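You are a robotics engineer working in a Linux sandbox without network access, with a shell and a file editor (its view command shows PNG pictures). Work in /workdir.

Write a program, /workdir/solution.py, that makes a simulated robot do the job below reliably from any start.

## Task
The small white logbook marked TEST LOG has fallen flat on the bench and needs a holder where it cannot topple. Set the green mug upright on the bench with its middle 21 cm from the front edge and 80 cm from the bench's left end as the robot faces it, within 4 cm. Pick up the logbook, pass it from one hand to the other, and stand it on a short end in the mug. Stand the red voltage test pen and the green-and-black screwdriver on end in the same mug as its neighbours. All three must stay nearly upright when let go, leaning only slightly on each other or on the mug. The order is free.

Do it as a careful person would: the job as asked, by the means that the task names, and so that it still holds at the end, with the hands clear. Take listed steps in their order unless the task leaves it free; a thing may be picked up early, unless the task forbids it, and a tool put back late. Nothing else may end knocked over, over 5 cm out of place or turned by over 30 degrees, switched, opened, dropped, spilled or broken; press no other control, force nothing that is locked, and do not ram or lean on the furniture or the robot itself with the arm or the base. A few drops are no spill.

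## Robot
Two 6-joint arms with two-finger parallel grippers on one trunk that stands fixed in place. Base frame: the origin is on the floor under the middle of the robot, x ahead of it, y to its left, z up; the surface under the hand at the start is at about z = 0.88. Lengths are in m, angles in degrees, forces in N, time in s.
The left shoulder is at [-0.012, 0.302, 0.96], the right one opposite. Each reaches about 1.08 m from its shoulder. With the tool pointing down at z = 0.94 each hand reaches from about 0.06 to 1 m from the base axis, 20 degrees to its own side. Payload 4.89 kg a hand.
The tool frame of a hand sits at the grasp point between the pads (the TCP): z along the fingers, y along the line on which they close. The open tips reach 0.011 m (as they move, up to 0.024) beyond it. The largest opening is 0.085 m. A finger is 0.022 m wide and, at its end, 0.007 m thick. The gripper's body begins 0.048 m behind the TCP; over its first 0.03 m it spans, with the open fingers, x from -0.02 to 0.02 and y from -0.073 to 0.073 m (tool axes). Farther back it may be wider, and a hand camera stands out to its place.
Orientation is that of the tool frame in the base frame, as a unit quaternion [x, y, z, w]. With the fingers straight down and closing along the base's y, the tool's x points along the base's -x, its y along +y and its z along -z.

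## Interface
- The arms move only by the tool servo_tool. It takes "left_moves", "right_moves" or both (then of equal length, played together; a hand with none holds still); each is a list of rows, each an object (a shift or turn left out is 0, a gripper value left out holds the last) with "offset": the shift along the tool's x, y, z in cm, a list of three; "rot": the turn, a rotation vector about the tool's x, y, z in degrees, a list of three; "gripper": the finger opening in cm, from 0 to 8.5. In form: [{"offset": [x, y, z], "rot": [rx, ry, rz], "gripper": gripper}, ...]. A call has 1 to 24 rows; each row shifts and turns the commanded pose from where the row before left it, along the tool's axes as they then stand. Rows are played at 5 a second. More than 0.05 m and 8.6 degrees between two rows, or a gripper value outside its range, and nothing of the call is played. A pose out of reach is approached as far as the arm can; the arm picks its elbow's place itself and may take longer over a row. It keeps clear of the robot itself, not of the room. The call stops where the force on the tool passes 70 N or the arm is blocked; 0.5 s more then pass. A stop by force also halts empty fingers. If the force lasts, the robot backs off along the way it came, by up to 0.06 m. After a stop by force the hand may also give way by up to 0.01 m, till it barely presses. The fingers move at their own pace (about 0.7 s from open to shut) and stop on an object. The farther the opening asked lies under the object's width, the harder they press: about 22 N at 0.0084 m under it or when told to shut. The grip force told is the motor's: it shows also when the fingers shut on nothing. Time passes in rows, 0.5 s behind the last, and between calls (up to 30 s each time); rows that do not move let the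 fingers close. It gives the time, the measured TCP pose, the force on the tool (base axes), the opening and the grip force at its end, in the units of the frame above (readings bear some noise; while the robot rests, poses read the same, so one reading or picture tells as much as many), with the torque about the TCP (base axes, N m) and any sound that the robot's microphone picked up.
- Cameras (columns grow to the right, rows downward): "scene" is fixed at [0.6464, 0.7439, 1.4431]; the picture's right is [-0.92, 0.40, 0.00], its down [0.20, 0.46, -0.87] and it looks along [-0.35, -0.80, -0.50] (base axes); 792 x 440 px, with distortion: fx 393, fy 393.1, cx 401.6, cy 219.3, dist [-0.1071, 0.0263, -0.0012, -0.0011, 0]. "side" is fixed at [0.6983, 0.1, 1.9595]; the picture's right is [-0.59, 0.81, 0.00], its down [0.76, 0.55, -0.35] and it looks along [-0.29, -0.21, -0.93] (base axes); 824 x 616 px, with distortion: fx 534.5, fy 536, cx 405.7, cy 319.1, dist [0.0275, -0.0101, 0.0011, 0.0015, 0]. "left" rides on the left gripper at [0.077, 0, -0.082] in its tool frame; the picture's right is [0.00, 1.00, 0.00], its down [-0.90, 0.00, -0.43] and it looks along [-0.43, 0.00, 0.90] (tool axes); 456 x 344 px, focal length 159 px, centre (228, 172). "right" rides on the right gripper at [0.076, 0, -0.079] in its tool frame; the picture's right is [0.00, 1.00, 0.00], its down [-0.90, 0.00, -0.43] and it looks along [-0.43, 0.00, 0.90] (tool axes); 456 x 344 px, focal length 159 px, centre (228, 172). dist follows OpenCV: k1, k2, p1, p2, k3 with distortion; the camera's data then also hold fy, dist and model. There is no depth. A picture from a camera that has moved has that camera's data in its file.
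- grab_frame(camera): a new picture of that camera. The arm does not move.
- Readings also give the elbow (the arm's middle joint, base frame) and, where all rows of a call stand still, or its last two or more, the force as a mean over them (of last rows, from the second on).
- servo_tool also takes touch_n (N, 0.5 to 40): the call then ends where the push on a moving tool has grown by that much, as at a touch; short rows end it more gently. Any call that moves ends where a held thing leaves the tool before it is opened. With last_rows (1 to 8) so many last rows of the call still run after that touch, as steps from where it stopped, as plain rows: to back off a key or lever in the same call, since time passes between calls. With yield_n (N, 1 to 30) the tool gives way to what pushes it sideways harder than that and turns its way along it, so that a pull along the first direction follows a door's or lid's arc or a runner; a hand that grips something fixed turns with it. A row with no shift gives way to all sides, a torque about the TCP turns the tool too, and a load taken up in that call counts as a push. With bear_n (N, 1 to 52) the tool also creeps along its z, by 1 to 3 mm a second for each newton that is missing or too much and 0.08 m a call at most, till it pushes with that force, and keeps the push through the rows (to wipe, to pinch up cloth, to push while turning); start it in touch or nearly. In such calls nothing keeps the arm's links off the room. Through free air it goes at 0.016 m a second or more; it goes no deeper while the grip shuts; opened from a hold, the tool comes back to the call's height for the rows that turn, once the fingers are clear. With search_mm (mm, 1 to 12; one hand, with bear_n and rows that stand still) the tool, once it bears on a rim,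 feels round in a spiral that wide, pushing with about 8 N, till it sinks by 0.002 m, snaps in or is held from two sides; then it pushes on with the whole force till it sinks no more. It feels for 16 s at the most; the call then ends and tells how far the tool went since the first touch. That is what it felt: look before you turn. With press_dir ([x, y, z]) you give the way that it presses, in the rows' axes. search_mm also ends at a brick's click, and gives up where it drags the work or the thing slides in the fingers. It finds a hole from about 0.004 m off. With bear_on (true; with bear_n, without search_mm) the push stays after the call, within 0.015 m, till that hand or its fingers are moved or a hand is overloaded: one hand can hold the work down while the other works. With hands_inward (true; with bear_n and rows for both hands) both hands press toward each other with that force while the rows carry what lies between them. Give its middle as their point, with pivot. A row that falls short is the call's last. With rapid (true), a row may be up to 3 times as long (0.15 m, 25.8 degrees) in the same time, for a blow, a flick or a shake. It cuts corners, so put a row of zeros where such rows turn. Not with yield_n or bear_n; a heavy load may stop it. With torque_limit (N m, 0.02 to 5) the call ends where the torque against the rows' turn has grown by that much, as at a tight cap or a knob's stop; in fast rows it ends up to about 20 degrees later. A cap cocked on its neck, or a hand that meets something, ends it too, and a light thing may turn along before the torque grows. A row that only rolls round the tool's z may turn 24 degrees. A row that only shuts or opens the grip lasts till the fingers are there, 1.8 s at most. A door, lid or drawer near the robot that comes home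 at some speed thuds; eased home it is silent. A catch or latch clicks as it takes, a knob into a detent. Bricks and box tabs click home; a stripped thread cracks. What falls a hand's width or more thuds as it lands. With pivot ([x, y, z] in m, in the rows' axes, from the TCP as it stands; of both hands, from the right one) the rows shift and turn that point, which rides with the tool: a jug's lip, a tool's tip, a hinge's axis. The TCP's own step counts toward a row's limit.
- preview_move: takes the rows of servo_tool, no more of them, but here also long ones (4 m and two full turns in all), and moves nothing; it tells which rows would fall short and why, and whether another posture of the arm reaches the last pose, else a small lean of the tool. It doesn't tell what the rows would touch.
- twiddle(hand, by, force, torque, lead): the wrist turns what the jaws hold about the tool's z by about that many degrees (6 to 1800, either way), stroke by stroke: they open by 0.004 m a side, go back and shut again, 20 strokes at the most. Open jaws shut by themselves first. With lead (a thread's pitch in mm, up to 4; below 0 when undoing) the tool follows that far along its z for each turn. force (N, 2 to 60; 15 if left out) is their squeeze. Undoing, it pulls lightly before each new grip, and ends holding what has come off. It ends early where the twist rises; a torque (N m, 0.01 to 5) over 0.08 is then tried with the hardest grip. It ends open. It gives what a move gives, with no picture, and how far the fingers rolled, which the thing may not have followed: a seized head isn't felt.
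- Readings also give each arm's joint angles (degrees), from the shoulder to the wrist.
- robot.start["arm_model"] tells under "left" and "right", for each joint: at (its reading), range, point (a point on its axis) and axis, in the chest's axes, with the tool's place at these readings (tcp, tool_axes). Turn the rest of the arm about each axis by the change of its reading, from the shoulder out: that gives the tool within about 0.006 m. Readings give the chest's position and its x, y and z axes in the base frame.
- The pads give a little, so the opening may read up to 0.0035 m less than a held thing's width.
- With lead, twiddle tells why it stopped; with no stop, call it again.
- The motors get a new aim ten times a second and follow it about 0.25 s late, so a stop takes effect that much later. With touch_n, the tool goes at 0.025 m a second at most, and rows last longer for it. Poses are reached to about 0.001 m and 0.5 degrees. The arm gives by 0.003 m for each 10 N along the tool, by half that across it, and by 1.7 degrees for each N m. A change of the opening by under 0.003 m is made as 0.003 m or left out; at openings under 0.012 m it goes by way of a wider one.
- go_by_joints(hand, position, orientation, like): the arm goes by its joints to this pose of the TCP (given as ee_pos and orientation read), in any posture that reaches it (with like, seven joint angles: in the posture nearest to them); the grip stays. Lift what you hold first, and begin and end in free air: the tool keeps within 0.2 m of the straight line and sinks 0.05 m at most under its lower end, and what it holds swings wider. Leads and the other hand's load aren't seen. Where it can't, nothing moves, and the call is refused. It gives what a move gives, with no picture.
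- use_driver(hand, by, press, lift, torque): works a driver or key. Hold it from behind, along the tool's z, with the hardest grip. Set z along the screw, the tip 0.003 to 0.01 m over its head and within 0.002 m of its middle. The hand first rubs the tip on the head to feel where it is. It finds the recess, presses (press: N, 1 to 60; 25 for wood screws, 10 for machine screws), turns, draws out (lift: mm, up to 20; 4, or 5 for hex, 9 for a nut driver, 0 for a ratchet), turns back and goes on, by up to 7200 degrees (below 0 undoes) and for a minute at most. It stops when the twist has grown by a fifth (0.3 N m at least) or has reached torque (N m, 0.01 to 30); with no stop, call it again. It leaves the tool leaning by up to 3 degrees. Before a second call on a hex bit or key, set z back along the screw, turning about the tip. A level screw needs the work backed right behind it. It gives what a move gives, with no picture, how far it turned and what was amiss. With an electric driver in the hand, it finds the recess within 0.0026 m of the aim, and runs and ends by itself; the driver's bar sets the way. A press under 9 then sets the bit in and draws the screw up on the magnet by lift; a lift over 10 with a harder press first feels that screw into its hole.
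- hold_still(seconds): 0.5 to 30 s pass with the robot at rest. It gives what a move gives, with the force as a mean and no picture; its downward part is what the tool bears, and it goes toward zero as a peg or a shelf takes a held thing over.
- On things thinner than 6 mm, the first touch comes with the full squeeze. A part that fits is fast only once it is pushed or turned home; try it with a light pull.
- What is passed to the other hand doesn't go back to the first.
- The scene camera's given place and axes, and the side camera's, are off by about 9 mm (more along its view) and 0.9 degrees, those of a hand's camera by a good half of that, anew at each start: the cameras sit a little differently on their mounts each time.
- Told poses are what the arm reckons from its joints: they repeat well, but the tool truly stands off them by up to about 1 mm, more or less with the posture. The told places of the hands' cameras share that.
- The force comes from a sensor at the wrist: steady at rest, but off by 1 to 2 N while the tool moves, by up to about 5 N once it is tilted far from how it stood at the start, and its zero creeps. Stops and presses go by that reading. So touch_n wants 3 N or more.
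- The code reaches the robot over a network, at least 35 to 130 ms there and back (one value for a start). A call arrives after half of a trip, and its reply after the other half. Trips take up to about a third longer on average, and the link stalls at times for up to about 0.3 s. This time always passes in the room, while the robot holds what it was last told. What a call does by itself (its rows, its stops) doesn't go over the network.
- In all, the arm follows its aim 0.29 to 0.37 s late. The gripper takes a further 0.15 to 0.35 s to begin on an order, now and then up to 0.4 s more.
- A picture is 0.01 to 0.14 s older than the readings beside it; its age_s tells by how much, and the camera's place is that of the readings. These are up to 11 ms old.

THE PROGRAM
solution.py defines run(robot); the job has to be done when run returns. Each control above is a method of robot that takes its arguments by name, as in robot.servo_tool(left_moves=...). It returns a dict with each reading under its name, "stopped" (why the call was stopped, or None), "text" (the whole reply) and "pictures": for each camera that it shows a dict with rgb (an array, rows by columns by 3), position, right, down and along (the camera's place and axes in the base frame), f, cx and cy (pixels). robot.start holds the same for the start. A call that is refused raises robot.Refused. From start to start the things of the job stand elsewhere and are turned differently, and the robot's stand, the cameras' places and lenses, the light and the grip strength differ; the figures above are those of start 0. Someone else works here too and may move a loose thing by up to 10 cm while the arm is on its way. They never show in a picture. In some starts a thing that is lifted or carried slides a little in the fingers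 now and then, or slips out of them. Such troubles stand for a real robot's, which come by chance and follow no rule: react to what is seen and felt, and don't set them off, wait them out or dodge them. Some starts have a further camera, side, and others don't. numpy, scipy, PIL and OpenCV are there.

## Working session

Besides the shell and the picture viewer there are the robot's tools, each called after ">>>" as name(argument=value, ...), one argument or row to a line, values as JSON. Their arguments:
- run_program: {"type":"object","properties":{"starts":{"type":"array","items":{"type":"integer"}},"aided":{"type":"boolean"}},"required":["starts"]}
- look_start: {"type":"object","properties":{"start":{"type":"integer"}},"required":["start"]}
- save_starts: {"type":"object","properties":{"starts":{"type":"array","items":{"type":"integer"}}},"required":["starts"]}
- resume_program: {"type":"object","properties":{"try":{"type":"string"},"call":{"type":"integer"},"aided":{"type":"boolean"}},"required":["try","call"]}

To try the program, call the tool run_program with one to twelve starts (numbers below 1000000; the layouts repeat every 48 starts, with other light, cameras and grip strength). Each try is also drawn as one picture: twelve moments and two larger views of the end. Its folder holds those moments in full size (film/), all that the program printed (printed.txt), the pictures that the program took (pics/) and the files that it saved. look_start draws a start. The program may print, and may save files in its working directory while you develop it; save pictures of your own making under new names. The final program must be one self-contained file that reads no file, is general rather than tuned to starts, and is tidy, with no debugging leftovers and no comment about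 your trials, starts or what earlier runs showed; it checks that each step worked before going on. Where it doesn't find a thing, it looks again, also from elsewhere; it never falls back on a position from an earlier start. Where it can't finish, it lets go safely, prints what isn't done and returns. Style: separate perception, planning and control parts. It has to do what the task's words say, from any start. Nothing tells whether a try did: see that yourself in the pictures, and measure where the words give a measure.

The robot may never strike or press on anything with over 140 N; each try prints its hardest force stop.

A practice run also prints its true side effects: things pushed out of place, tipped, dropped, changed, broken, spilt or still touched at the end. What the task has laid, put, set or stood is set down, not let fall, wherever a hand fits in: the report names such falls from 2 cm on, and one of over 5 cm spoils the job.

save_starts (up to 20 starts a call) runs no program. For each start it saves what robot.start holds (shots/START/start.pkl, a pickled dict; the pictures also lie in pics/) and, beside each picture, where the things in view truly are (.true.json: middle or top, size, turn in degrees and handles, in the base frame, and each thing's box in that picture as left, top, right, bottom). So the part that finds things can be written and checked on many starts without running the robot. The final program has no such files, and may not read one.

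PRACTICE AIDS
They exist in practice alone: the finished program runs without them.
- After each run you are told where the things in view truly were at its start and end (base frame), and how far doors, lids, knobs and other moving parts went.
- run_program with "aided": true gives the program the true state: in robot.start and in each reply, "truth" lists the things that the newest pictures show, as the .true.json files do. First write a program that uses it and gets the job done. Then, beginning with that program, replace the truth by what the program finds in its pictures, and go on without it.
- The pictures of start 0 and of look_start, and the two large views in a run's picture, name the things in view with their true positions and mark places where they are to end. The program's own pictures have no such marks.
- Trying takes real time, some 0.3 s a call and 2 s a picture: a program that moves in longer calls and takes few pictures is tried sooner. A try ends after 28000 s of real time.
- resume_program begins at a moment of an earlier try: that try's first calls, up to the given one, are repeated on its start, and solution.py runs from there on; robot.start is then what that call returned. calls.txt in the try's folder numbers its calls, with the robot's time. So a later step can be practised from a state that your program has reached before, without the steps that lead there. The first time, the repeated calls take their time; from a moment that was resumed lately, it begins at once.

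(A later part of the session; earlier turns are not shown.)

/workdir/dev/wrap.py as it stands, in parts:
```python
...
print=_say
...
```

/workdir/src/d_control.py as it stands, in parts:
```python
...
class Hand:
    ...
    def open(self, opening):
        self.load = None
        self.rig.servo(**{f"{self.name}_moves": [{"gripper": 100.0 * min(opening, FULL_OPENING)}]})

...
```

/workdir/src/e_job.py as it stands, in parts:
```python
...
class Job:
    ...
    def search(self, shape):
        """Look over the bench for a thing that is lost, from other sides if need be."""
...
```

>>> run_program(
  starts=[25,26,27,28,29,32],
  aided=true,
)

```text
start 25: the program ran to its end; ended at 548 s after 258 calls; force stops 0; side effects: none; picture: runs/014_start25/film.png
truly, at the start (base frame, m): mug middle [0.443, -0.363, 0.927], turned -166.0 degrees; repair bench top top [0.73, -0.05, 0.88], turned -90.0 degrees; fire test logbook middle [0.511, 0.286, 0.886], turned -26.0 degrees; voltage test pen middle [0.611, 0.376, 0.888], turned 173.0 degrees; cross screwdriver middle [0.527, -0.116, 0.895], turned -3.0 degrees; cable lug middle [0.7, -0.164, 0.886], turned 99.0 degrees; cable lug middle [0.745, -0.152, 0.886], turned 92.0 degrees; sleeved wire splice middle [0.725, -0.37, 0.883], turned 85.0 degrees; crimping lever middle [0.933, -0.174, 1.143], turned to -0.0 degrees (shut 0.0, open 75.0); cable lug middle [0.79, -0.14, 0.886], turned 85.0 degrees; sleeved wire splice middle [0.77, -0.38, 0.883], turned 94.0 degrees; cartridge fuse middle [0.743, 0.0, 0.89], turned 98.0 degrees; cartridge fuse middle [0.733, 0.1, 0.89], turned 78.0 degrees
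truly, at the end (base frame, m): mug middle [0.544, 0.046, 0.927], turned -166.0 degrees; repair bench top top [0.73, -0.05, 0.88], turned -90.0 degrees; fire test logbook middle [0.571, 0.05, 0.957], turned 16.0 degrees; voltage test pen middle [0.555, 0.07, 0.955], turned -94.0 degrees; cross screwdriver middle [0.546, 0.041, 0.988], turned 178.0 degrees; penlight cell middle [0.5, 0.61, 0.886], turned 170.0 degrees; amber bulb middle [0.73, -0.53, 0.938], turned 90.0 degrees; guest room smoke alarm test key middle [0.685, 0.55, 0.911], slid to -0.0 (shut 0.0, open 0.003); dead battery tub middle [0.647, -0.665, 0.918], turned 90.0 degrees; daylight bulb middle [0.73, -0.61, 0.938], turned 90.0 degrees; smoke alarm battery bay spring contact middle [0.732, 0.525, 0.921], slid to -0.0 (shut 0.0, open 0.006)
truly, parts that move: crimping lever turns from 0 (shut) to 75 (open) degrees: -0 at the start, -0 to -0 on the way, -0 at the end; remote battery bay spring contact slides from 0 (shut) to 8 (open) mm: -0 at the start, -0 to -0 on the way, -0 at the end; guest room smoke alarm test key slides from 0 (shut) to 3 (open) mm: -0 at the start, -0 to -0 on the way, -0 at the end; guest room remote power key slides from 0 (shut) to 3 (open) mm: -0 at the start, -0 to -0 on the way, -0 at the end; smoke alarm battery bay spring contact slides from 0 (shut) to 6 (open) mm: -0 at the start, -0 to -0 on the way, -0 at the end; voltage test pen switch turns from -20 (shut) to 20 (open) degrees: -20 at the start, -20 to -19.3 on the way, -19.8 at the end; counting scale sample key slides from 0 (shut) to 3 (open) mm: -0 at the start, -0 to -0 on the way, -0 at the end; counting scale zero key slides from 0 (shut) to 3 (open) mm: -0 at the start, -0 to -0 on the way, -0 at the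 end
slip height 0.1
after slip width 0.0058
Setback: the logbook has slipped out of the fingers.
Setback: the logbook has slipped out of the fingers.
Setback: the test pen has slipped out of the fingers.
Setback: the test pen has slipped out of the fingers.
Setback: the screwdriver has slipped out of the fingers.
calls 258 time 547.6

start 26: the program ran to its end; ended at 531 s after 249 calls; force stops 0; side effects: none; picture: runs/014_start26/film.png
truly, at the start (base frame, m): mug middle [0.478, -0.484, 0.927], turned 56.0 degrees; repair bench top top [0.68, -0.1, 0.88], turned -90.0 degrees; fire test logbook middle [0.422, 0.314, 0.886], turned -37.0 degrees; voltage test pen middle [0.584, 0.357, 0.888], turned -51.0 degrees; cross screwdriver middle [0.354, -0.047, 0.895], turned -101.0 degrees; cartridge fuse middle [0.64, 0.108, 0.89], turned 78.0 degrees; cartridge fuse middle [0.65, 0.008, 0.89], turned 98.0 degrees; fuse tester switch middle [0.725, 0.003, 0.915], turned to -20.0 degrees (shut -20.0, open 20.0)
truly, at the end (base frame, m): mug middle [0.52, 0.013, 0.927], turned 57.0 degrees; repair bench top top [0.68, -0.1, 0.88], turned -90.0 degrees; fire test logbook middle [0.521, -0.002, 0.957], turned -180.0 degrees; voltage test pen middle [0.506, 0.019, 0.955], turned -111.0 degrees; cross screwdriver middle [0.494, -0.012, 0.988], turned 176.0 degrees; penlight cell middle [0.45, 0.56, 0.886], turned 170.0 degrees; guest room remote middle [0.49, 0.63, 0.892], turned -90.0 degrees; guest room smoke alarm test key middle [0.635, 0.5, 0.911], slid to -0.0 (shut 0.0, open 0.003); amber bulb middle [0.68, -0.58, 0.938], turned 90.0 degrees; smoke alarm battery bay spring contact middle [0.682, 0.475, 0.921], slid to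 -0.0 (shut 0.0, open 0.006); remote tester switch middle [0.522, 0.725, 0.919], turned to -20.0 degrees (shut -20.0, open 20.0); daylight bulb middle [0.68, -0.66, 0.938], turned 90.0 degrees; guest room smoke alarm middle [0.67, 0.5, 0.899], turned -90.0 degrees; sponge middle [0.41, 0.745, 0.896]; dead battery tub middle [0.597, -0.715, 0.918], turned 90.0 degrees; sleeved wire splice middle [0.675, -0.42, 0.883], turned 85.0 degrees
truly, parts that move: fuse tester switch turns from -20 (shut) to 20 (open) degrees: -20 at the start, -20 to -20 on the way, -20 at the end; guest room remote power key slides from 0 (shut) to 3 (open) mm: -0 at the start, -0 to -0 on the way, -0 at the end; guest room smoke alarm test key slides from 0 (shut) to 3 (open) mm: -0 at the start, -0 to -0 on the way, -0 at the end; remote battery bay spring contact slides from 0 (shut) to 8 (open) mm: -0 at the start, -0 to -0 on the way, -0 at the end; remote tester switch turns from -20 (shut) to 20 (open) degrees: -20 at the start, -20 to -20 on the way, -20 at the end; smoke alarm battery bay spring contact slides from 0 (shut) to 6 (open) mm: -0 at the start, -0 to -0 on the way, -0 at the end; guest room hair dryer reset key slides from 0 (shut) to 3 (open) mm: -0 at the start, -0 to -0 on the way, -0 at the end; fuse tester clips spring contact slides from 0 (shut) to 7 (open) mm: -0 at the start, -0 to -0 on the way, -0 at the end
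slip height 0.1
Setback: the mug has slipped out of the fingers.
Setback: the logbook could not be grasped.
Setback: the logbook has slipped out of the fingers.
Setback: the test pen has slipped out of the fingers.
Setback: the screwdriver has slipped out of the fingers.
calls 249 time 531.0

start 27: the program ran to its end; ended at 326 s after 158 calls; force stops 0; side effects: shop mug tipped; picture: runs/014_start27/film.png
truly, at the start (base frame, m): mug middle [0.557, -0.358, 0.927], turned 31.0 degrees; repair bench top top [0.78, -0.05, 0.88], turned -90.0 degrees; fire test logbook middle [0.551, 0.324, 0.886], turned -102.0 degrees; voltage test pen middle [0.579, 0.204, 0.888], turned 161.0 degrees; cross screwdriver middle [0.524, -0.149, 0.895], turned 159.0 degrees; voltage test pen switch middle [0.626, 0.187, 0.899], turned to -20.0 degrees (shut -20.0, open 20.0)
truly, at the end (base frame, m): mug middle [0.526, -0.066, 0.911], turned 43.0 degrees; repair bench top top [0.78, -0.05, 0.88], turned -90.0 degrees; fire test logbook middle [0.562, -0.133, 0.902], turned -52.0 degrees; voltage test pen middle [0.579, 0.204, 0.888], turned 161.0 degrees; cross screwdriver middle [0.631, -0.45, 0.895], turned 50.0 degrees; penlight cell middle [0.55, 0.61, 0.886], turned 170.0 degrees; remote battery bay spring contact middle [0.566, 0.68, 0.908], slid to -0.0 (shut 0.0, open 0.008); guest room remote middle [0.59, 0.68, 0.892], turned -90.0 degrees
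truly, parts that move: voltage test pen switch turns from -20 (shut) to 20 (open) degrees: -20 at the start, -20 to -20 on the way, -20 at the end; remote battery bay spring contact slides from 0 (shut) to 8 (open) mm: -0 at the start, -0 to -0 on the way, -0 at the end; guest room remote power key slides from 0 (shut) to 3 (open) mm: -0 at the start, -0 to -0 on the way, -0 at the end; guest room smoke alarm test key slides from 0 (shut) to 3 (open) mm: -0 at the start, -0 to -0 on the way, -0 at the end; remote tester switch turns from -20 (shut) to 20 (open) degrees: -20 at the start, -20 to -20 on the way, -20 at the end; smoke alarm battery bay spring contact slides from 0 (shut) to 6 (open) mm: -0 at the start, -0 to -0 on the way, -0 at the end; guest room hair dryer reset key slides from 0 (shut) to 3 (open) mm: -0 at the start, -0 to -0 on the way, -0 at the end; fuse tester switch turns from -20 (shut) to 20 (open) degrees: -20 at the start, -20 to -20 on the way, -20 at the end
slip height 0.035
after slip width 0.006
after slip width 0.06
Setback: the mug is no longer where it was.
Setback: the logbook is no longer where it was.
Setback: the logbook is no longer where it was.
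Setback: the logbook cannot be reached.
Setback: the logbook cannot be reached.
Setback: the logbook cannot be reached.
Setback: the logbook cannot be reached.
Setback: the logbook cannot be reached.
Setback: the logbook cannot be reached.
Setback: the logbook cannot be reached.
Not done: setting the mug at its place.
Not done: standing the logbook in the mug.
Not done: standing the test pen in the mug.
Not done: standing the screwdriver in the mug.
calls 158 time 325.7

start 28: the program ran to its end; ended at 531 s after 257 calls; force stops 0; side effects: none; picture: runs/014_start28/film.png
truly, at the start (base frame, m): mug middle [0.605, -0.099, 0.927], turned -87.0 degrees; repair bench top top [0.78, -0.1, 0.88], turned -90.0 degrees; fire test logbook middle [0.446, 0.342, 0.886], turned -111.0 degrees; voltage test pen middle [0.678, 0.31, 0.888], turned -94.0 degrees; cross screwdriver middle [0.604, 0.108, 0.895], turned 172.0 degrees; voltage test pen switch middle [0.682, 0.359, 0.899], turned to -20.0 degrees (shut -20.0, open 20.0); cartridge fuse middle [0.74, 0.138, 0.89], turned 78.0 degrees; penlight cell middle [0.55, 0.56, 0.886], turned 170.0 degrees; guest room smoke alarm test key middle [0.735, 0.5, 0.911], slid to -0.0 (shut 0.0, open 0.003)
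truly, at the end (base frame, m): mug middle [0.614, -0.019, 0.927], turned -85.0 degrees; repair bench top top [0.78, -0.1, 0.88], turned -90.0 degrees; fire test logbook middle [0.622, -0.002, 0.957], turned -53.0 degrees; voltage test pen middle [0.604, 0.015, 0.954], turned 2.0 degrees; cross screwdriver middle [0.597, -0.011, 0.988], turned 177.0 degrees; penlight cell middle [0.55, 0.56, 0.886], turned 170.0 degrees; remote battery bay spring contact middle [0.566, 0.63, 0.908], slid to -0.0 (shut 0.0, open 0.008); guest room remote middle [0.59, 0.63, 0.892], turned -90.0 degrees; guest room remote power key middle [0.658, 0.63, 0.899], slid to -0.0 (shut 0.0, open 0.003); sponge middle [0.51, 0.745, 0.896]
truly, parts that move: voltage test pen switch turns from -20 (shut) to 20 (open) degrees: -20 at the start, -20 to -19.3 on the way, -19.8 at the end; guest room smoke alarm test key slides from 0 (shut) to 3 (open) mm: -0 at the start, -0 to -0 on the way, -0 at the end; remote battery bay spring contact slides from 0 (shut) to 8 (open) mm: -0 at the start, -0 to -0 on the way, -0 at the end; remote tester switch turns from -20 (shut) to 20 (open) degrees: -20 at the start, -20 to -20 on the way, -20 at the end; guest room remote power key slides from 0 (shut) to 3 (open) mm: -0 at the start, -0 to -0 on the way, -0 at the end; smoke alarm battery bay spring contact slides from 0 (shut) to 6 (open) mm: -0 at the start, -0 to -0 on the way, -0 at the end; guest room hair dryer reset key slides from 0 (shut) to 3 (open) mm: -0 at the start, -0 to -0 on the way, -0 at the end; hair dryer fan turns from 0 (shut) to 360 (open) degrees: 0 at the start, 0 to 0 on the way, 0 at the end
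slip height 0.1
after slip width 0.0064
Setback: the logbook could not be grasped.
Setback: the logbook has slipped out of the fingers.
Setback: the test pen has slipped out of the fingers.
Setback: the screwdriver has slipped out of the fingers.
Setback: the screwdriver has slipped out of the fingers.
calls 257 time 531.0

start 29: the program ran to its end; ended at 955 s after 461 calls; force stops 0; side effects: shop mug tipped; picture: runs/014_start29/film.png
truly, at the start (base frame, m): mug middle [0.553, -0.123, 0.927], turned 175.0 degrees; repair bench top top [0.73, -0.05, 0.88], turned -90.0 degrees; fire test logbook middle [0.499, 0.351, 0.886], turned 2.0 degrees; voltage test pen middle [0.666, 0.286, 0.888], turned 126.0 degrees; cross screwdriver middle [0.429, -0.138, 0.895], turned 102.0 degrees; cable lug middle [0.7, -0.164, 0.886], turned 99.0 degrees; voltage test pen switch middle [0.695, 0.246, 0.899], turned to -20.0 degrees (shut -20.0, open 20.0); cable lug middle [0.745, -0.152, 0.886], turned 92.0 degrees
truly, at the end (base frame, m): mug middle [0.525, -0.038, 0.911], turned 179.0 degrees; repair bench top top [0.73, -0.05, 0.88], turned -90.0 degrees; fire test logbook middle [0.548, -0.07, 0.922], turned 89.0 degrees; voltage test pen middle [0.512, -0.109, 0.912], turned 77.0 degrees; cross screwdriver middle [0.531, -0.147, 0.891], turned -95.0 degrees; penlight cell middle [0.5, 0.61, 0.886], turned 170.0 degrees; remote battery bay spring contact middle [0.516, 0.68, 0.908], slid to -0.0 (shut 0.0, open 0.008); guest room remote middle [0.54, 0.68, 0.892], turned -90.0 degrees; amber bulb middle [0.73, -0.53, 0.938], turned 90.0 degrees; guest room smoke alarm test key middle [0.685, 0.55, 0.911], slid to -0.0 (shut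 0.0, open 0.003); guest room remote power key middle [0.608, 0.68, 0.899], slid to -0.0 (shut 0.0, open 0.003); dead battery tub middle [0.647, -0.665, 0.918], turned 90.0 degrees; daylight bulb middle [0.73, -0.61, 0.938], turned 90.0 degrees; smoke alarm battery bay spring contact middle [0.732, 0.525, 0.921], slid to -0.0 (shut 0.0, open 0.006)
truly, parts that move: voltage test pen switch turns from -20 (shut) to 20 (open) degrees: -20 at the start, -20 to -19.2 on the way, -19.8 at the end; remote battery bay spring contact slides from 0 (shut) to 8 (open) mm: -0 at the start, -0 to -0 on the way, -0 at the end; guest room smoke alarm test key slides from 0 (shut) to 3 (open) mm: -0 at the start, -0 to -0 on the way, -0 at the end; smoke alarm battery bay spring contact slides from 0 (shut) to 6 (open) mm: -0 at the start, -0 to -0 on the way, -0 at the end; remote tester switch turns from -20 (shut) to 20 (open) degrees: -20 at the start, -20 to -20 on the way, -20 at the end; guest room remote power key slides from 0 (shut) to 3 (open) mm: -0 at the start, -0 to -0 on the way, -0 at the end; counting scale sample key slides from 0 (shut) to 3 (open) mm: -0 at the start, -0 to -0 on the way, -0 at the end; guest room hair dryer reset key slides from 0 (shut) to 3 (open) mm: -0 at the start, -0 to -0 on the way, -0 at the end
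slip height 0.035
Setback: the mug has slipped out of the fingers.
Setback: the logbook has slipped out of the fingers.
Setback: the test pen has slipped out of the fingers.
after slip width 0.0062
Setback: the screwdriver is not seen in the hand as it should be.
Setback: the screwdriver has slipped out of the fingers.
Setback: the mug is no longer where it was.
Setback: the mug was not found.
Setback: the mug was not found.
Setback: the mug was not found.
Setback: the mug was not found.
Setback: the mug was not found.
Setback: the mug was not found.
Setback: the mug was not found.
Setback: the mug was not found.
Not done: setting the mug at its place.
Not done: standing the screwdriver in the mug.
calls 461 time 955.0

start 32: the program ran to its end; ended at 697 s after 323 calls; force stops 0; side effects: shop mug tipped; picture: runs/014_start32/film.png
truly, at the start (base frame, m): mug middle [0.408, -0.399, 0.927], turned 122.0 degrees; repair bench top top [0.73, -0.1, 0.88], turned -90.0 degrees; fire test logbook middle [0.484, 0.332, 0.886], turned 140.0 degrees; voltage test pen middle [0.733, 0.302, 0.888], turned 117.0 degrees; cross screwdriver middle [0.609, -0.12, 0.895], turned -167.0 degrees; cable lug middle [0.7, -0.214, 0.886], turned 99.0 degrees; cartridge fuse middle [0.69, 0.105, 0.89], turned 78.0 degrees; cable lug middle [0.745, -0.202, 0.886], turned 92.0 degrees; cartridge fuse middle [0.7, 0.005, 0.89], turned 98.0 degrees; sleeved wire splice middle [0.725, -0.42, 0.883], turned 85.0 degrees; voltage test pen switch middle [0.755, 0.257, 0.899], turned to -20.0 degrees (shut -20.0, open 20.0); cable lug middle [0.79, -0.19, 0.886], turned 85.0 degrees; crimping lever middle [0.933, -0.224, 1.143], turned to -0.0 degrees (shut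 0.0, open 75.0)
truly, at the end (base frame, m): mug middle [0.592, -0.03, 0.936], turned 178.0 degrees; repair bench top top [0.73, -0.1, 0.88], turned -90.0 degrees; fire test logbook middle [0.609, -0.06, 0.915], turned 95.0 degrees; voltage test pen middle [0.598, -0.075, 0.927], turned 90.0 degrees; cross screwdriver middle [0.576, -0.1, 0.901], turned -96.0 degrees; penlight cell middle [0.5, 0.56, 0.886], turned 170.0 degrees; remote battery bay spring contact middle [0.516, 0.63, 0.908], slid to -0.0 (shut 0.0, open 0.008); guest room remote middle [0.54, 0.63, 0.892], turned -90.0 degrees; guest room remote power key middle [0.608, 0.63, 0.899], slid to -0.0 (shut 0.0, open 0.003); guest room smoke alarm test key middle [0.685, 0.5, 0.911], slid to -0.0 (shut 0.0, open 0.003); remote tester switch middle [0.572, 0.725, 0.919], turned to -20.0 degrees (shut -20.0, open 20.0); sponge middle [0.46, 0.745, 0.896]; amber bulb middle [0.73, -0.58, 0.938], turned 90.0 degrees; smoke alarm battery bay spring contact middle [0.732, 0.475, 0.921], slid to -0.0 (shut 0.0, open 0.006)
truly, parts that move: voltage test pen switch turns from -20 (shut) to 20 (open) degrees: -20 at the start, -20 to -19.2 on the way, -19.9 at the end; crimping lever turns from 0 (shut) to 75 (open) degrees: -0 at the start, -0 to -0 on the way, -0 at the end; remote battery bay spring contact slides from 0 (shut) to 8 (open) mm: -0 at the start, -0 to -0 on the way, -0 at the end; guest room remote power key slides from 0 (shut) to 3 (open) mm: -0 at the start, -0 to -0 on the way, -0 at the end; guest room smoke alarm test key slides from 0 (shut) to 3 (open) mm: -0 at the start, -0 to -0 on the way, -0 at the end; smoke alarm battery bay spring contact slides from 0 (shut) to 6 (open)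 mm: -0 at the start, -0 to -0 on the way, -0 at the end; remote tester switch turns from -20 (shut) to 20 (open) degrees: -20 at the start, -20 to -20 on the way, -20 at the end; guest room hair dryer reset key slides from 0 (shut) to 3 (open) mm: -0 at the start, -0 to -0 on the way, -0 at the end
slip height 0.035
after slip width 0.0064
after slip width 0.0595
Setback: the logbook is not seen in the hand as it should be.
Setback: the logbook has slipped out of the fingers.
Setback: the right arm has no free way.
Setback: the right arm has no free way.
Setback: the test pen has slipped out of the fingers.
after slip width 0.0064
Setback: the screwdriver is not seen in the hand as it should be.
Setback: the screwdriver has slipped out of the fingers.
Setback: the mug is no longer where it was.
Setback: the test pen could not be grasped in the mug.
Setback: the test pen could not be grasped in the mug.
Setback: the test pen could not be grasped in the mug.
Setback: the test pen could not be grasped in the mug.
Setback: the test pen could not be grasped in the mug.
Setback: the test pen could not be grasped in the mug.
Setback: the test pen could not be grasped in the mug.
Setback: the test pen could not be grasped in the mug.
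Setback: the test pen could not be grasped in the mug.
Not done: setting the mug at its place.
Not done: standing the screwdriver in the mug.
calls 323 time 696.9
```

```bash
cd /workdir; cat dev/wrap.py | head -80; ls runs/014_start27 runs/014_start27/pics | head -70
```

```text
# ---- development wrapper
import pickle as _pk, time as _tm, traceback as _tb, sys as _sys
_TN={'mug':'mug','logbook':'fire test logbook','test pen':'voltage test pen','screwdriver':'cross screwdriver'}
class _Spy:
    def __init__(s,r): s.r=r;s.start=r.start;s.Refused=r.Refused;s.log=[];s.truth={};s.n=0;s.t=0;s.note(r.start)
    def note(s,rep):
        for t in rep.get('truth',[]) or []:
            if t['name'] in _TN.values() or 'pen switch' in t['name']: s.truth[t['name']]=dict(t,n=s.n)
    def __getattr__(s,name):
        def call(**kw):
            rep=getattr(s.r,name)(**kw);s.n+=1;s.note(rep);s.t=rep.get('time',s.t)
            keep={k:v for k,v in rep.items() if k not in('pictures','truth','text')}
            keep['truth']=[t for t in rep.get('truth',[]) or [] if t['name'] in _TN.values() or 'pen switch' in t['name']]
            keep['pictures']={c:dict(p,rgb=cv2.imencode('.png',p['rgb'])[1]) for c,p in (rep.get('pictures') or {}).items()}
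            s.log.append((name,kw,keep))
            f=_sys._getframe(1);names=[]
            while f is not None and len(names)<8: names.append(f.f_code.co_name);f=f.f_back
            names=[n for n in names if n not in('servo','_play','follow','<genexpr>','try_travel','<listcomp>','attempt','work','inner','run','_run','<module>')]
            if name=='servo_tool':
                h='left' if 'left_moves' in kw else 'right'
                _out.append(f"{s.n} t{s.t:.0f} {h[0].upper()} {'<'.join(names[:3])} {np.round(rep[h+'_ee_pos'],3).tolist()} w{rep[h+'_gripper_width']*1e3:.1f} F{np.round(rep[h+'_wrist_force'],1).tolist()} {(rep['stopped'] or '')[:130]}")
            else: _out.append(f"{s.n} {name} {kw} {'<'.join(names[:3])}")
            return rep
        return call
_out=[]
def _say(*a):
    t=' '.join(str(x) for x in a);_out.append('   '+t);_print(t)
_print=print
print=_say
def _err(spy,shape,frame):
    t=spy.truth.get(_TN[shape.name])
    if t is None or frame is None: return ''
    if shape is MUG: e=frame[:2,3]-(np.array(t['centre'])-0.019*heading(t['yaw']))[:2]
    else: e=shape.middle(frame)-t['centre']
    return f"err {np.round(e*1e3,1).tolist()} true tilt {t.get('tilt')} yaw {t.get('yaw')} age {spy.n-t['n']}"
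_run=run
def run(robot):
    spy=_Spy(robot);g=globals();saved={}
    def hook(name,describe):
        f=saved[name]=g[name]
        def inner(*a,**k):
            t0=_tm.process_time();r=f(*a,**k);_out.append(f"     {name} {describe(a,r)} cpu {_tm.process_time()-t0:.1f}");return r
        g[name]=inner
    hook('find',lambda a,r:f"{a[0].name} {None if r is None else _err(spy,a[0],r)}")
    hook('fit_held',lambda a,r:f"{a[0].name} sup {r.support:.2f} lean {lean_of(r.frame):.1f} change {np.round((np.linalg.inv(a[2])@r.frame)[:3,3]*1e3,1).tolist()} {np.round(turn_vector(a[2][:3,:3].T@r.frame[:3,:3]),1).tolist()} {_err(spy,a[0],r.frame)}")
    hook('fit_standing',lambda a,r:f"{a[0].name} sup {r.support:.2f} lean {lean_of(r.frame):.1f} {_err(spy,a[0],r.frame)}")
    hook('calibrate_mount',lambda a,r:None if r is None else np.round(r*[1e3,1e3,1e3,1,1,1,1e3],1).tolist())
    m=Job.measure_mug
    def mm(self,views,held=()):
        f=fit_mug(views,self.scene.things[MUG],[*held,*self.scene.besides(MUG)]);_out.append(f"     measure_mug sup {f.support:.2f} {_err(spy,MUG,f.frame)}");return m(self,views,held)
    Job.measure_mug=mm
    try: _run(spy)
    except Exception: _say(_tb.format_exc()[-900:])
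    finally:
        g.update(saved);Job.measure_mug=m
        open('trace.txt','w').write('\n'.join(_out)+'\n');_out.clear()
        st={k:v for k,v in robot.start.items() if k!='pictures'}
        _pk.dump((st,spy.log),open('log.pkl','wb'))
        _print('calls',spy.n,'time',spy.t)
runs/014_start27:
calls.txt
film
film.png
log.pkl
pics
printed.txt
solution.py
trace.txt

runs/014_start27/pics:
000_left.json
000_left.png
000_right.json
000_right.png
000_scene.json
000_scene.png
000_side.json
000_side.png
004_left.json
004_left.png
006_left.json
006_left.png
008_left.json
008_left.png
011_left.json
011_left.png
013_left.json
013_left.png
016_left.json
016_left.png
018_left.json
018_left.png
022_left.json
022_left.png
025_left.json
025_left.png
029_right.json
029_right.png
032_right.json
032_right.png
034_right.json
034_right.png
036_right.json
036_right.png
039_right.json
039_right.png
041_right.json
041_right.png
045_right.json
045_right.png
047_right.json
047_right.png
051_right.json
051_right.png
055_right.json
055_right.png
066_right.json
066_right.png
070_right.json
070_right.png
082_right.json
082_right.png
084_right.json
084_right.png
088_left.json
088_left.png
092_left.json
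092_left.png
098_right.json
```

View /workdir/runs/014_start27/film.png

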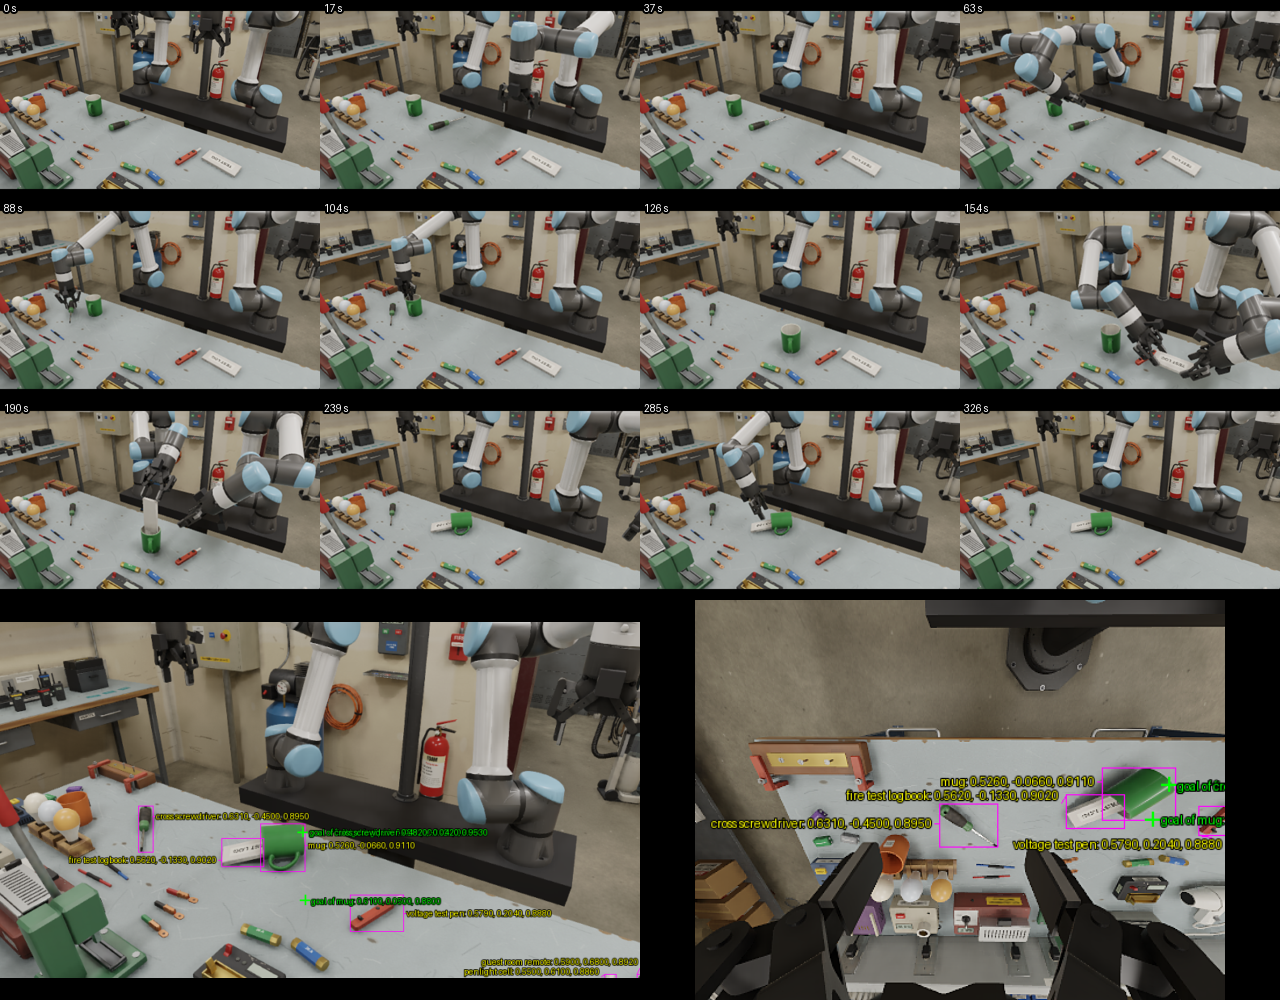

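```bash
cd /workdir; grep -n "after slip width 0.06" runs/014_start27/trace.txt; awk '/after slip width 0.06/{f=NR} {a[NR]=$0} END{for(i=f-10;i<f+18;i++)print a[i]}' runs/014_start27/trace.txt | cut -c1-220; echo; awk '/after slip width 0.0062/{f=NR} {a[NR]=$0} END{for(i=f-8;i<f+60;i++)print a[i]}' runs/014_start29/trace.txt | cut -c1-200
```

```text
113:   after slip width 0.06
87 grab_frame {'camera': 'right'} look<stand_in_mug<stand
88 grab_frame {'camera': 'left'} look<stand_in_mug<stand
     fit_held logbook sup 0.78 lean 0.6 change [1.8, -0.3, 0.1] [0.1, 0.8, -0.0] err [-0.1, -0.4, 0.3] true tilt 90 yaw -44.0 age 0 cpu 0.0
     measure_mug sup 0.92 err [0.9, 0.4] true tilt 0 yaw 32.0 age 0
89 t170 R move<lower_into_mug<stand_in_mug [0.539, 0.046, 1.112] w60.0 F[1.4, -0.3, -1.7] 
90 t174 R feel<_f<lower_into_mug [0.599, 0.046, 1.11] w60.0 F[0.4, -0.3, -2.4] 
91 t178 R feel<_f<lower_into_mug [0.6, 0.046, 1.082] w60.0 F[1.4, -0.5, -1.3] 
92 t181 R feel<_f<lower_into_mug [0.599, 0.047, 1.045] w60.0 F[0.8, -0.6, -2.0] 
93 t182 R _slip<_f<lower_into_mug [0.599, 0.047, 1.045] w66.0 F[1.3, -0.8, -1.6] 
94 t184 R _slip<_f<lower_into_mug [0.598, 0.047, 1.045] w60.0 F[0.9, -0.6, -1.5] 
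   after slip width 0.06
95 t185 R feel<_f<lower_into_mug [0.599, 0.047, 1.045] w60.0 F[0.6, -0.2, -0.1] stopped in row 3 (right hand): the force on the tool changed by as much as was asked; the commanded pose now lies on the row's lin
96 t190 R feel<_f<lift_out [0.598, 0.046, 1.123] w60.0 F[0.2, 0.0, -1.9] 
97 t191 R travel<stand_in_mug<stand [0.53, 0.047, 1.122] w60.0 F[0.8, -0.8, -1.3] 
98 t193 L travel<watch_mug<stand_in_mug [0.586, 0.186, 1.06] w85.2 F[-1.5, 2.2, 0.4] 
99 grab_frame {'camera': 'right'} look<stand_in_mug<stand
100 grab_frame {'camera': 'left'} look<stand_in_mug<stand
     fit_held logbook sup 0.56 lean 0.8 change [1.8, 0.2, 13.1] [-0.2, 1.4, -0.0] err [-4.0, -0.1, 20.9] true tilt 94 yaw 180.0 age 0 cpu 0.3
     measure_mug sup 0.13 err [32.4, 3.5] true tilt 0 yaw 32.0 age 0
   Setback: the mug is no longer where it was.
101 t197 L travel<park<put_away [0.422, 0.481, 1.241] w85.2 F[-0.6, 0.3, -0.4] 
102 t202 R travel<put_down<_p [0.614, -0.203, 0.92] w60.0 F[1.2, 0.5, -0.8] 
103 t205 R feel<_f<put_down [0.614, -0.202, 0.902] w60.0 F[0.7, 0.2, 0.9] stopped in row 12 (right hand): the force on the tool changed by as much as was asked; the commanded pose now lies on the row's li
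104 t206 R open<put_down<_p [0.614, -0.202, 0.902] w84.0 F[0.1, 0.1, -0.3] 
105 t208 R move<put_down<_p [0.614, -0.202, 0.972] w84.0 F[0.0, -0.1, -1.4] 
106 t211 R travel<park<clear_hands [0.42, -0.48, 1.239] w84.0 F[0.2, -0.4, -0.5] 
107 t214 L views_from<search<place_mug [0.637, 0.167, 1.154] w85.2 F[-0.3, -0.1, 0.2] 
108 grab_frame {'camera': 'left'} look<views_from<search

     fit_held screwdriver sup 0.81 lean 1.8 change [1.2, -0.3, -0.9] [0.1, 2.2, -0.1] err [2.4, -0.7, -1.9] true tilt 90 yaw 165.0 age 0 cpu 0.1
     measure_mug sup 0.87 err [-1.8, -0.7] true tilt 0 yaw 173.0 age 0
200 t418 R move<lower_into_mug<stand_in_mug [0.485, 0.038, 1.123] w5.9 F[-0.1, -0.6, 0.3] 
201 t421 R feel<_f<lower_into_mug [0.533, 0.038, 1.122] w5.9 F[0.8, -0.5, 0.3] 
202 t425 R feel<_f<lower_into_mug [0.532, 0.038, 1.094] w5.9 F[0.5, -0.4, -0.4] 
203 t428 R feel<_f<lower_into_mug [0.532, 0.038, 1.056] w5.9 F[0.8, -0.5, 0.0] 
204 t429 R _slip<_f<lower_into_mug [0.532, 0.038, 1.056] w12.1 F[0.6, -0.9, 0.0] 
205 t430 R _slip<_f<lower_into_mug [0.532, 0.038, 1.056] w6.2 F[0.8, -1.4, 0.7] 
   after slip width 0.0062
206 t431 R feel<_f<lower_into_mug [0.531, 0.039, 1.056] w6.2 F[1.2, -0.6, 2.1] stopped in row 3 (right hand): the force on the tool changed by as much as was asked; the commanded pose now lies on the 
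207 t436 R feel<_f<lift_out [0.532, 0.038, 1.134] w5.9 F[1.8, -0.4, -1.0] 
208 t437 R travel<stand_in_mug<stand [0.475, 0.034, 1.135] w5.9 F[2.2, 0.4, 1.7] 
209 t438 L travel<watch_mug<stand_in_mug [0.536, 0.186, 1.06] w85.0 F[2.3, -2.8, -0.5] 
210 grab_frame {'camera': 'right'} look<stand_in_mug<stand
211 grab_frame {'camera': 'left'} look<stand_in_mug<stand
     fit_held screwdriver sup 0.27 lean 4.3 change [9.0, 0.5, 17.6] [-0.1, 4.2, -0.0] err [-16.7, -0.6, 15.4] true tilt 112 yaw -177.0 age 0 cpu 0.4
   Setback: the screwdriver is not seen in the hand as it should be.
212 t443 L travel<park<put_away [0.419, 0.48, 1.239] w85.0 F[0.4, -0.3, 0.4] 
213 t446 R travel<put_down<_p [0.521, -0.075, 1.015] w0.0 F[0.1, 0.4, 0.3] stopped in row 8 (right hand): the held thing left the tool; the commanded pose is now the measured one
   Setback: the screwdriver has slipped out of the fingers.
214 t448 R feel<_f<back_off [0.524, -0.075, 1.05] w0.0 F[0.6, 0.0, -0.2] 
215 t450 R move<back_off<clear_hands [0.53, -0.075, 1.094] w0.0 F[0.7, 0.1, 0.1] 
216 t454 R travel<park<clear_hands [0.421, -0.48, 1.24] w84.6 F[0.1, 0.1, 0.0] 
217 t457 L views_from<inspect [0.522, 0.095, 1.107] w85.0 F[-0.4, 0.4, 0.3] 
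218 grab_frame {'camera': 'left'} look<views_from<inspect
219 t459 L views_from<inspect [0.6, 0.217, 1.074] w85.0 F[0.7, -0.3, 0.9] 
220 grab_frame {'camera': 'left'} look<views_from<inspect
     measure_mug sup 0.10 err [4.3, 77.9] true tilt 89 yaw 179.0 age 0
   Setback: the mug is no longer where it was.
221 t462 L travel<park<clear_hands [0.419, 0.479, 1.241] w85.0 F[0.6, -0.3, 0.3] 
222 t465 L views_from<search<place_mug [0.587, 0.17, 1.153] w85.0 F[0.6, 0.4, 0.7] 
223 grab_frame {'camera': 'left'} look<views_from<search
224 t468 L views_from<search<place_mug [0.586, 0.499, 1.153] w85.0 F[0.9, -0.3, 0.8] 
225 grab_frame {'camera': 'left'} look<views_from<search
226 t470 L travel<park<views_from [0.419, 0.479, 1.24] w85.0 F[0.3, -0.4, 0.7] 
227 t474 R views_from<search<place_mug [0.585, -0.07, 1.152] w84.6 F[0.2, -1.0, -0.1] 
228 grab_frame {'camera': 'right'} look<views_from<search
229 t477 R views_from<search<place_mug [0.586, -0.401, 1.153] w84.6 F[0.2, 0.2, 0.1] 
230 grab_frame {'camera': 'right'} look<views_from<search
     find mug None cpu 0.3
     find screwdriver None cpu 1.4
231 t481 R travel<park<views_from [0.42, -0.479, 1.24] w84.6 F[0.0, -0.3, -0.3] 
232 t484 L views_from<search<place_mug [0.55, 0.221, 1.154] w85.0 F[0.9, -0.5, 0.5] 
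233 grab_frame {'camera': 'left'} look<views_from<search
234 t488 L views_from<search<place_mug [0.55, 0.551, 1.154] w85.0 F[1.6, -1.4, 0.3] 
235 grab_frame {'camera': 'left'} look<views_from<search
236 t491 L travel<park<views_from [0.42, 0.479, 1.24] w85.0 F[0.7, 0.5, 0.2] 
237 t494 R views_from<search<place_mug [0.551, -0.124, 1.152] w84.6 F[0.2, -0.6, 0.3] 
238 grab_frame {'camera': 'right'} look<views_from<search
239 t497 R views_from<search<place_mug [0.55, -0.454, 1.154] w84.6 F[-0.7, -0.4, 0.5] 
240 grab_frame {'camera': 'right'} look<views_from<search
     find mug None cpu 0.2
     find screwdriver None cpu 1.3
241 t502 R travel<park<views_from [0.42, -0.478, 1.239] w84.6 F[0.8, -0.6, -0.4] 
242 t506 L views_from<search<place_mug [0.549, 0.116, 1.153] w85.0 F[0.0, 1.5, 1.1] 
243 grab_frame {'camera': 'left'} look<views_from<search
244 t509 L views_from<search<place_mug [0.551, 0.448, 1.152] w85.0 F[-0.3, 0.6, 0.5] 
245 grab_frame {'camera': 'left'} look<views_from<search
246 t512 L travel<park<views_from [0.421, 0.481, 1.241] w85.0 F[0.8, -0.5, 0.2] 
247 t516 R views_from<search<place_mug [0.551, -0.019, 1.154] w84.6 F[-0.4, -0.2, 0.4] 
248 grab_frame {'camera': 'right'} look<views_from<search
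249 t519 R views_from<search<place_mug [0.551, -0.35, 1.154] w84.6 F[0.7, 0.5, 0.0] 
250 grab_frame {'camera': 'right'} look<views_from<search
     find mug None cpu 0.2
     find screwdriver None cpu 1.3
   Setback: the mug was not found.
251 t524 R travel<park<clear_hands [0.42, -0.48, 1.239] w84.6 F[0.0, -0.3, 0.7] 
252 t527 L views_from<search<place_mug [0.587, 0.169, 1.153] w85.0 F[0.5, 0.2, 0.9] 
```

```bash
cd /workdir; python3 - <<'EOF'
import re,glob,numpy as np
rows=[]
for f in sorted(glob.glob('runs/*/trace.txt')):
    r=f.split('/')[1]
    if int(r[:3])>10 and int(r[:3])!=12: continue
    for l in open(f):
        m=re.search(r'fit_held (.*?) sup (\S+) lean (\S+) change (\[.*?\]) (\[.*?\]) (.*)',l)
        if m:
            c=np.array(eval(m[4]));w=np.array(eval(m[5]))
            if np.linalg.norm(c)>6 or np.linalg.norm(w)>4: print(r,m[1],m[2],c,w,m[6][:40])
            rows.append(1)
print(len(rows))
EOF
sed -n '/^def fit_held/,/^def calibrate_mount/p' src/b_perception.py | head -120
```

```text
007_start0 logbook 0.35 [-13.9   0.   -0.5] [-0.1 -5.4 -0.1] err [6.7, -1.1, 0.2] true tilt 88 yaw 16
008_start2 screwdriver 0.73 [-12.6  -0.3  -0. ] [-0.  -3.9  0.1] err [1.9, 0.3, -1.8] true tilt 95 yaw -1
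009_start9 test pen 0.97 [-8.2 -0.1 -0.1] [-0.1 -3.6  0. ] err [-0.1, 0.2, 0.1] true tilt 93 yaw -1
010_start16 test pen 0.93 [-7.8  0.1  1.7] [ 0.1 -4.  -0.1] err [-0.0, 0.2, 0.4] true tilt 94 yaw 3.
010_start19 logbook 0.98 [-14.1   0.1  -1.8] [-0.  -6.3  0. ] err [0.5, 0.3, -1.1] true tilt 6 yaw -90
010_start22 logbook 0.96 [-6.4  1.  -0.4] [-0.5 -2.3 -0. ] err [0.2, 1.0, -0.7] true tilt 3 yaw 89.
010_start22 logbook 0.72 [-6.7 -0.1 -0.2] [ 0.1 -2.6 -0. ] err [1.0, -0.2, -0.3] true tilt 93 yaw 3
010_start22 screwdriver 0.81 [-9.6  0.4 -0.5] [-0.2 -2.9  0. ] err [2.3, 0.2, -1.9] true tilt 95 yaw -1
010_start24 test pen 0.91 [-8.3  0.3 -0. ] [-0.1 -3.9 -0. ] err [0.7, -0.1, -0.1] true tilt 93 yaw 1
012_start19 test pen 0.97 [-8.9  0.3  0.1] [-0.1 -5.1 -0.1] err [0.0, -0.4, -0.0] true tilt 95 yaw 0
114
def fit_held(shape, views, guess, others):
    """A held thing's pose: between the pads it can slide along its length and swing about their axis."""
    pivot = pose([0.0, 0.0, -shape.hold])
    starts = [guess @ pivot @ pose([0.0, 0.0, slide], turn([0.0, swing, 0.0])) @ np.linalg.inv(pivot)
              for slide, swing in ((0.0, 0.0), (0.0, -9.0), (0.0, 9.0), (0.012, 0.0), (0.0, -20.0), (0.0, 20.0))]
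    best = Fit(guess)
    for start in starts:
        fit = fit_shape(shape, views, start, [0.002, 0.0007, 0.008, 0.8, 6.0, 0.8], shape.hold, others)
        best = max(best, fit, key=lambda one: one.support)
        if best.support > 0.7:
            break
    return best


def fit_standing(shape, views, guess, others):
    """The pose of a thing that stands on its foot, from the part of it that shows."""
    leans = [(0.0, 0.0), *((size * heading(way))[:2] for size in (9.0, 20.0) for way in range(0, 360, 45))]
    best = Fit(guess)
    for lean in leans:
        start = guess @ pose(rotation=turn([*lean, 0.0]))
        fit = fit_shape(shape, views, start, [0.003, 0.003, 0.001, 5.0, 5.0, 8.0], 0.0, others, reaches=(6, 3, 3))
        best = max(best, fit, key=lambda one: one.support)
        if best.support > 0.6:
            break
    return best
```

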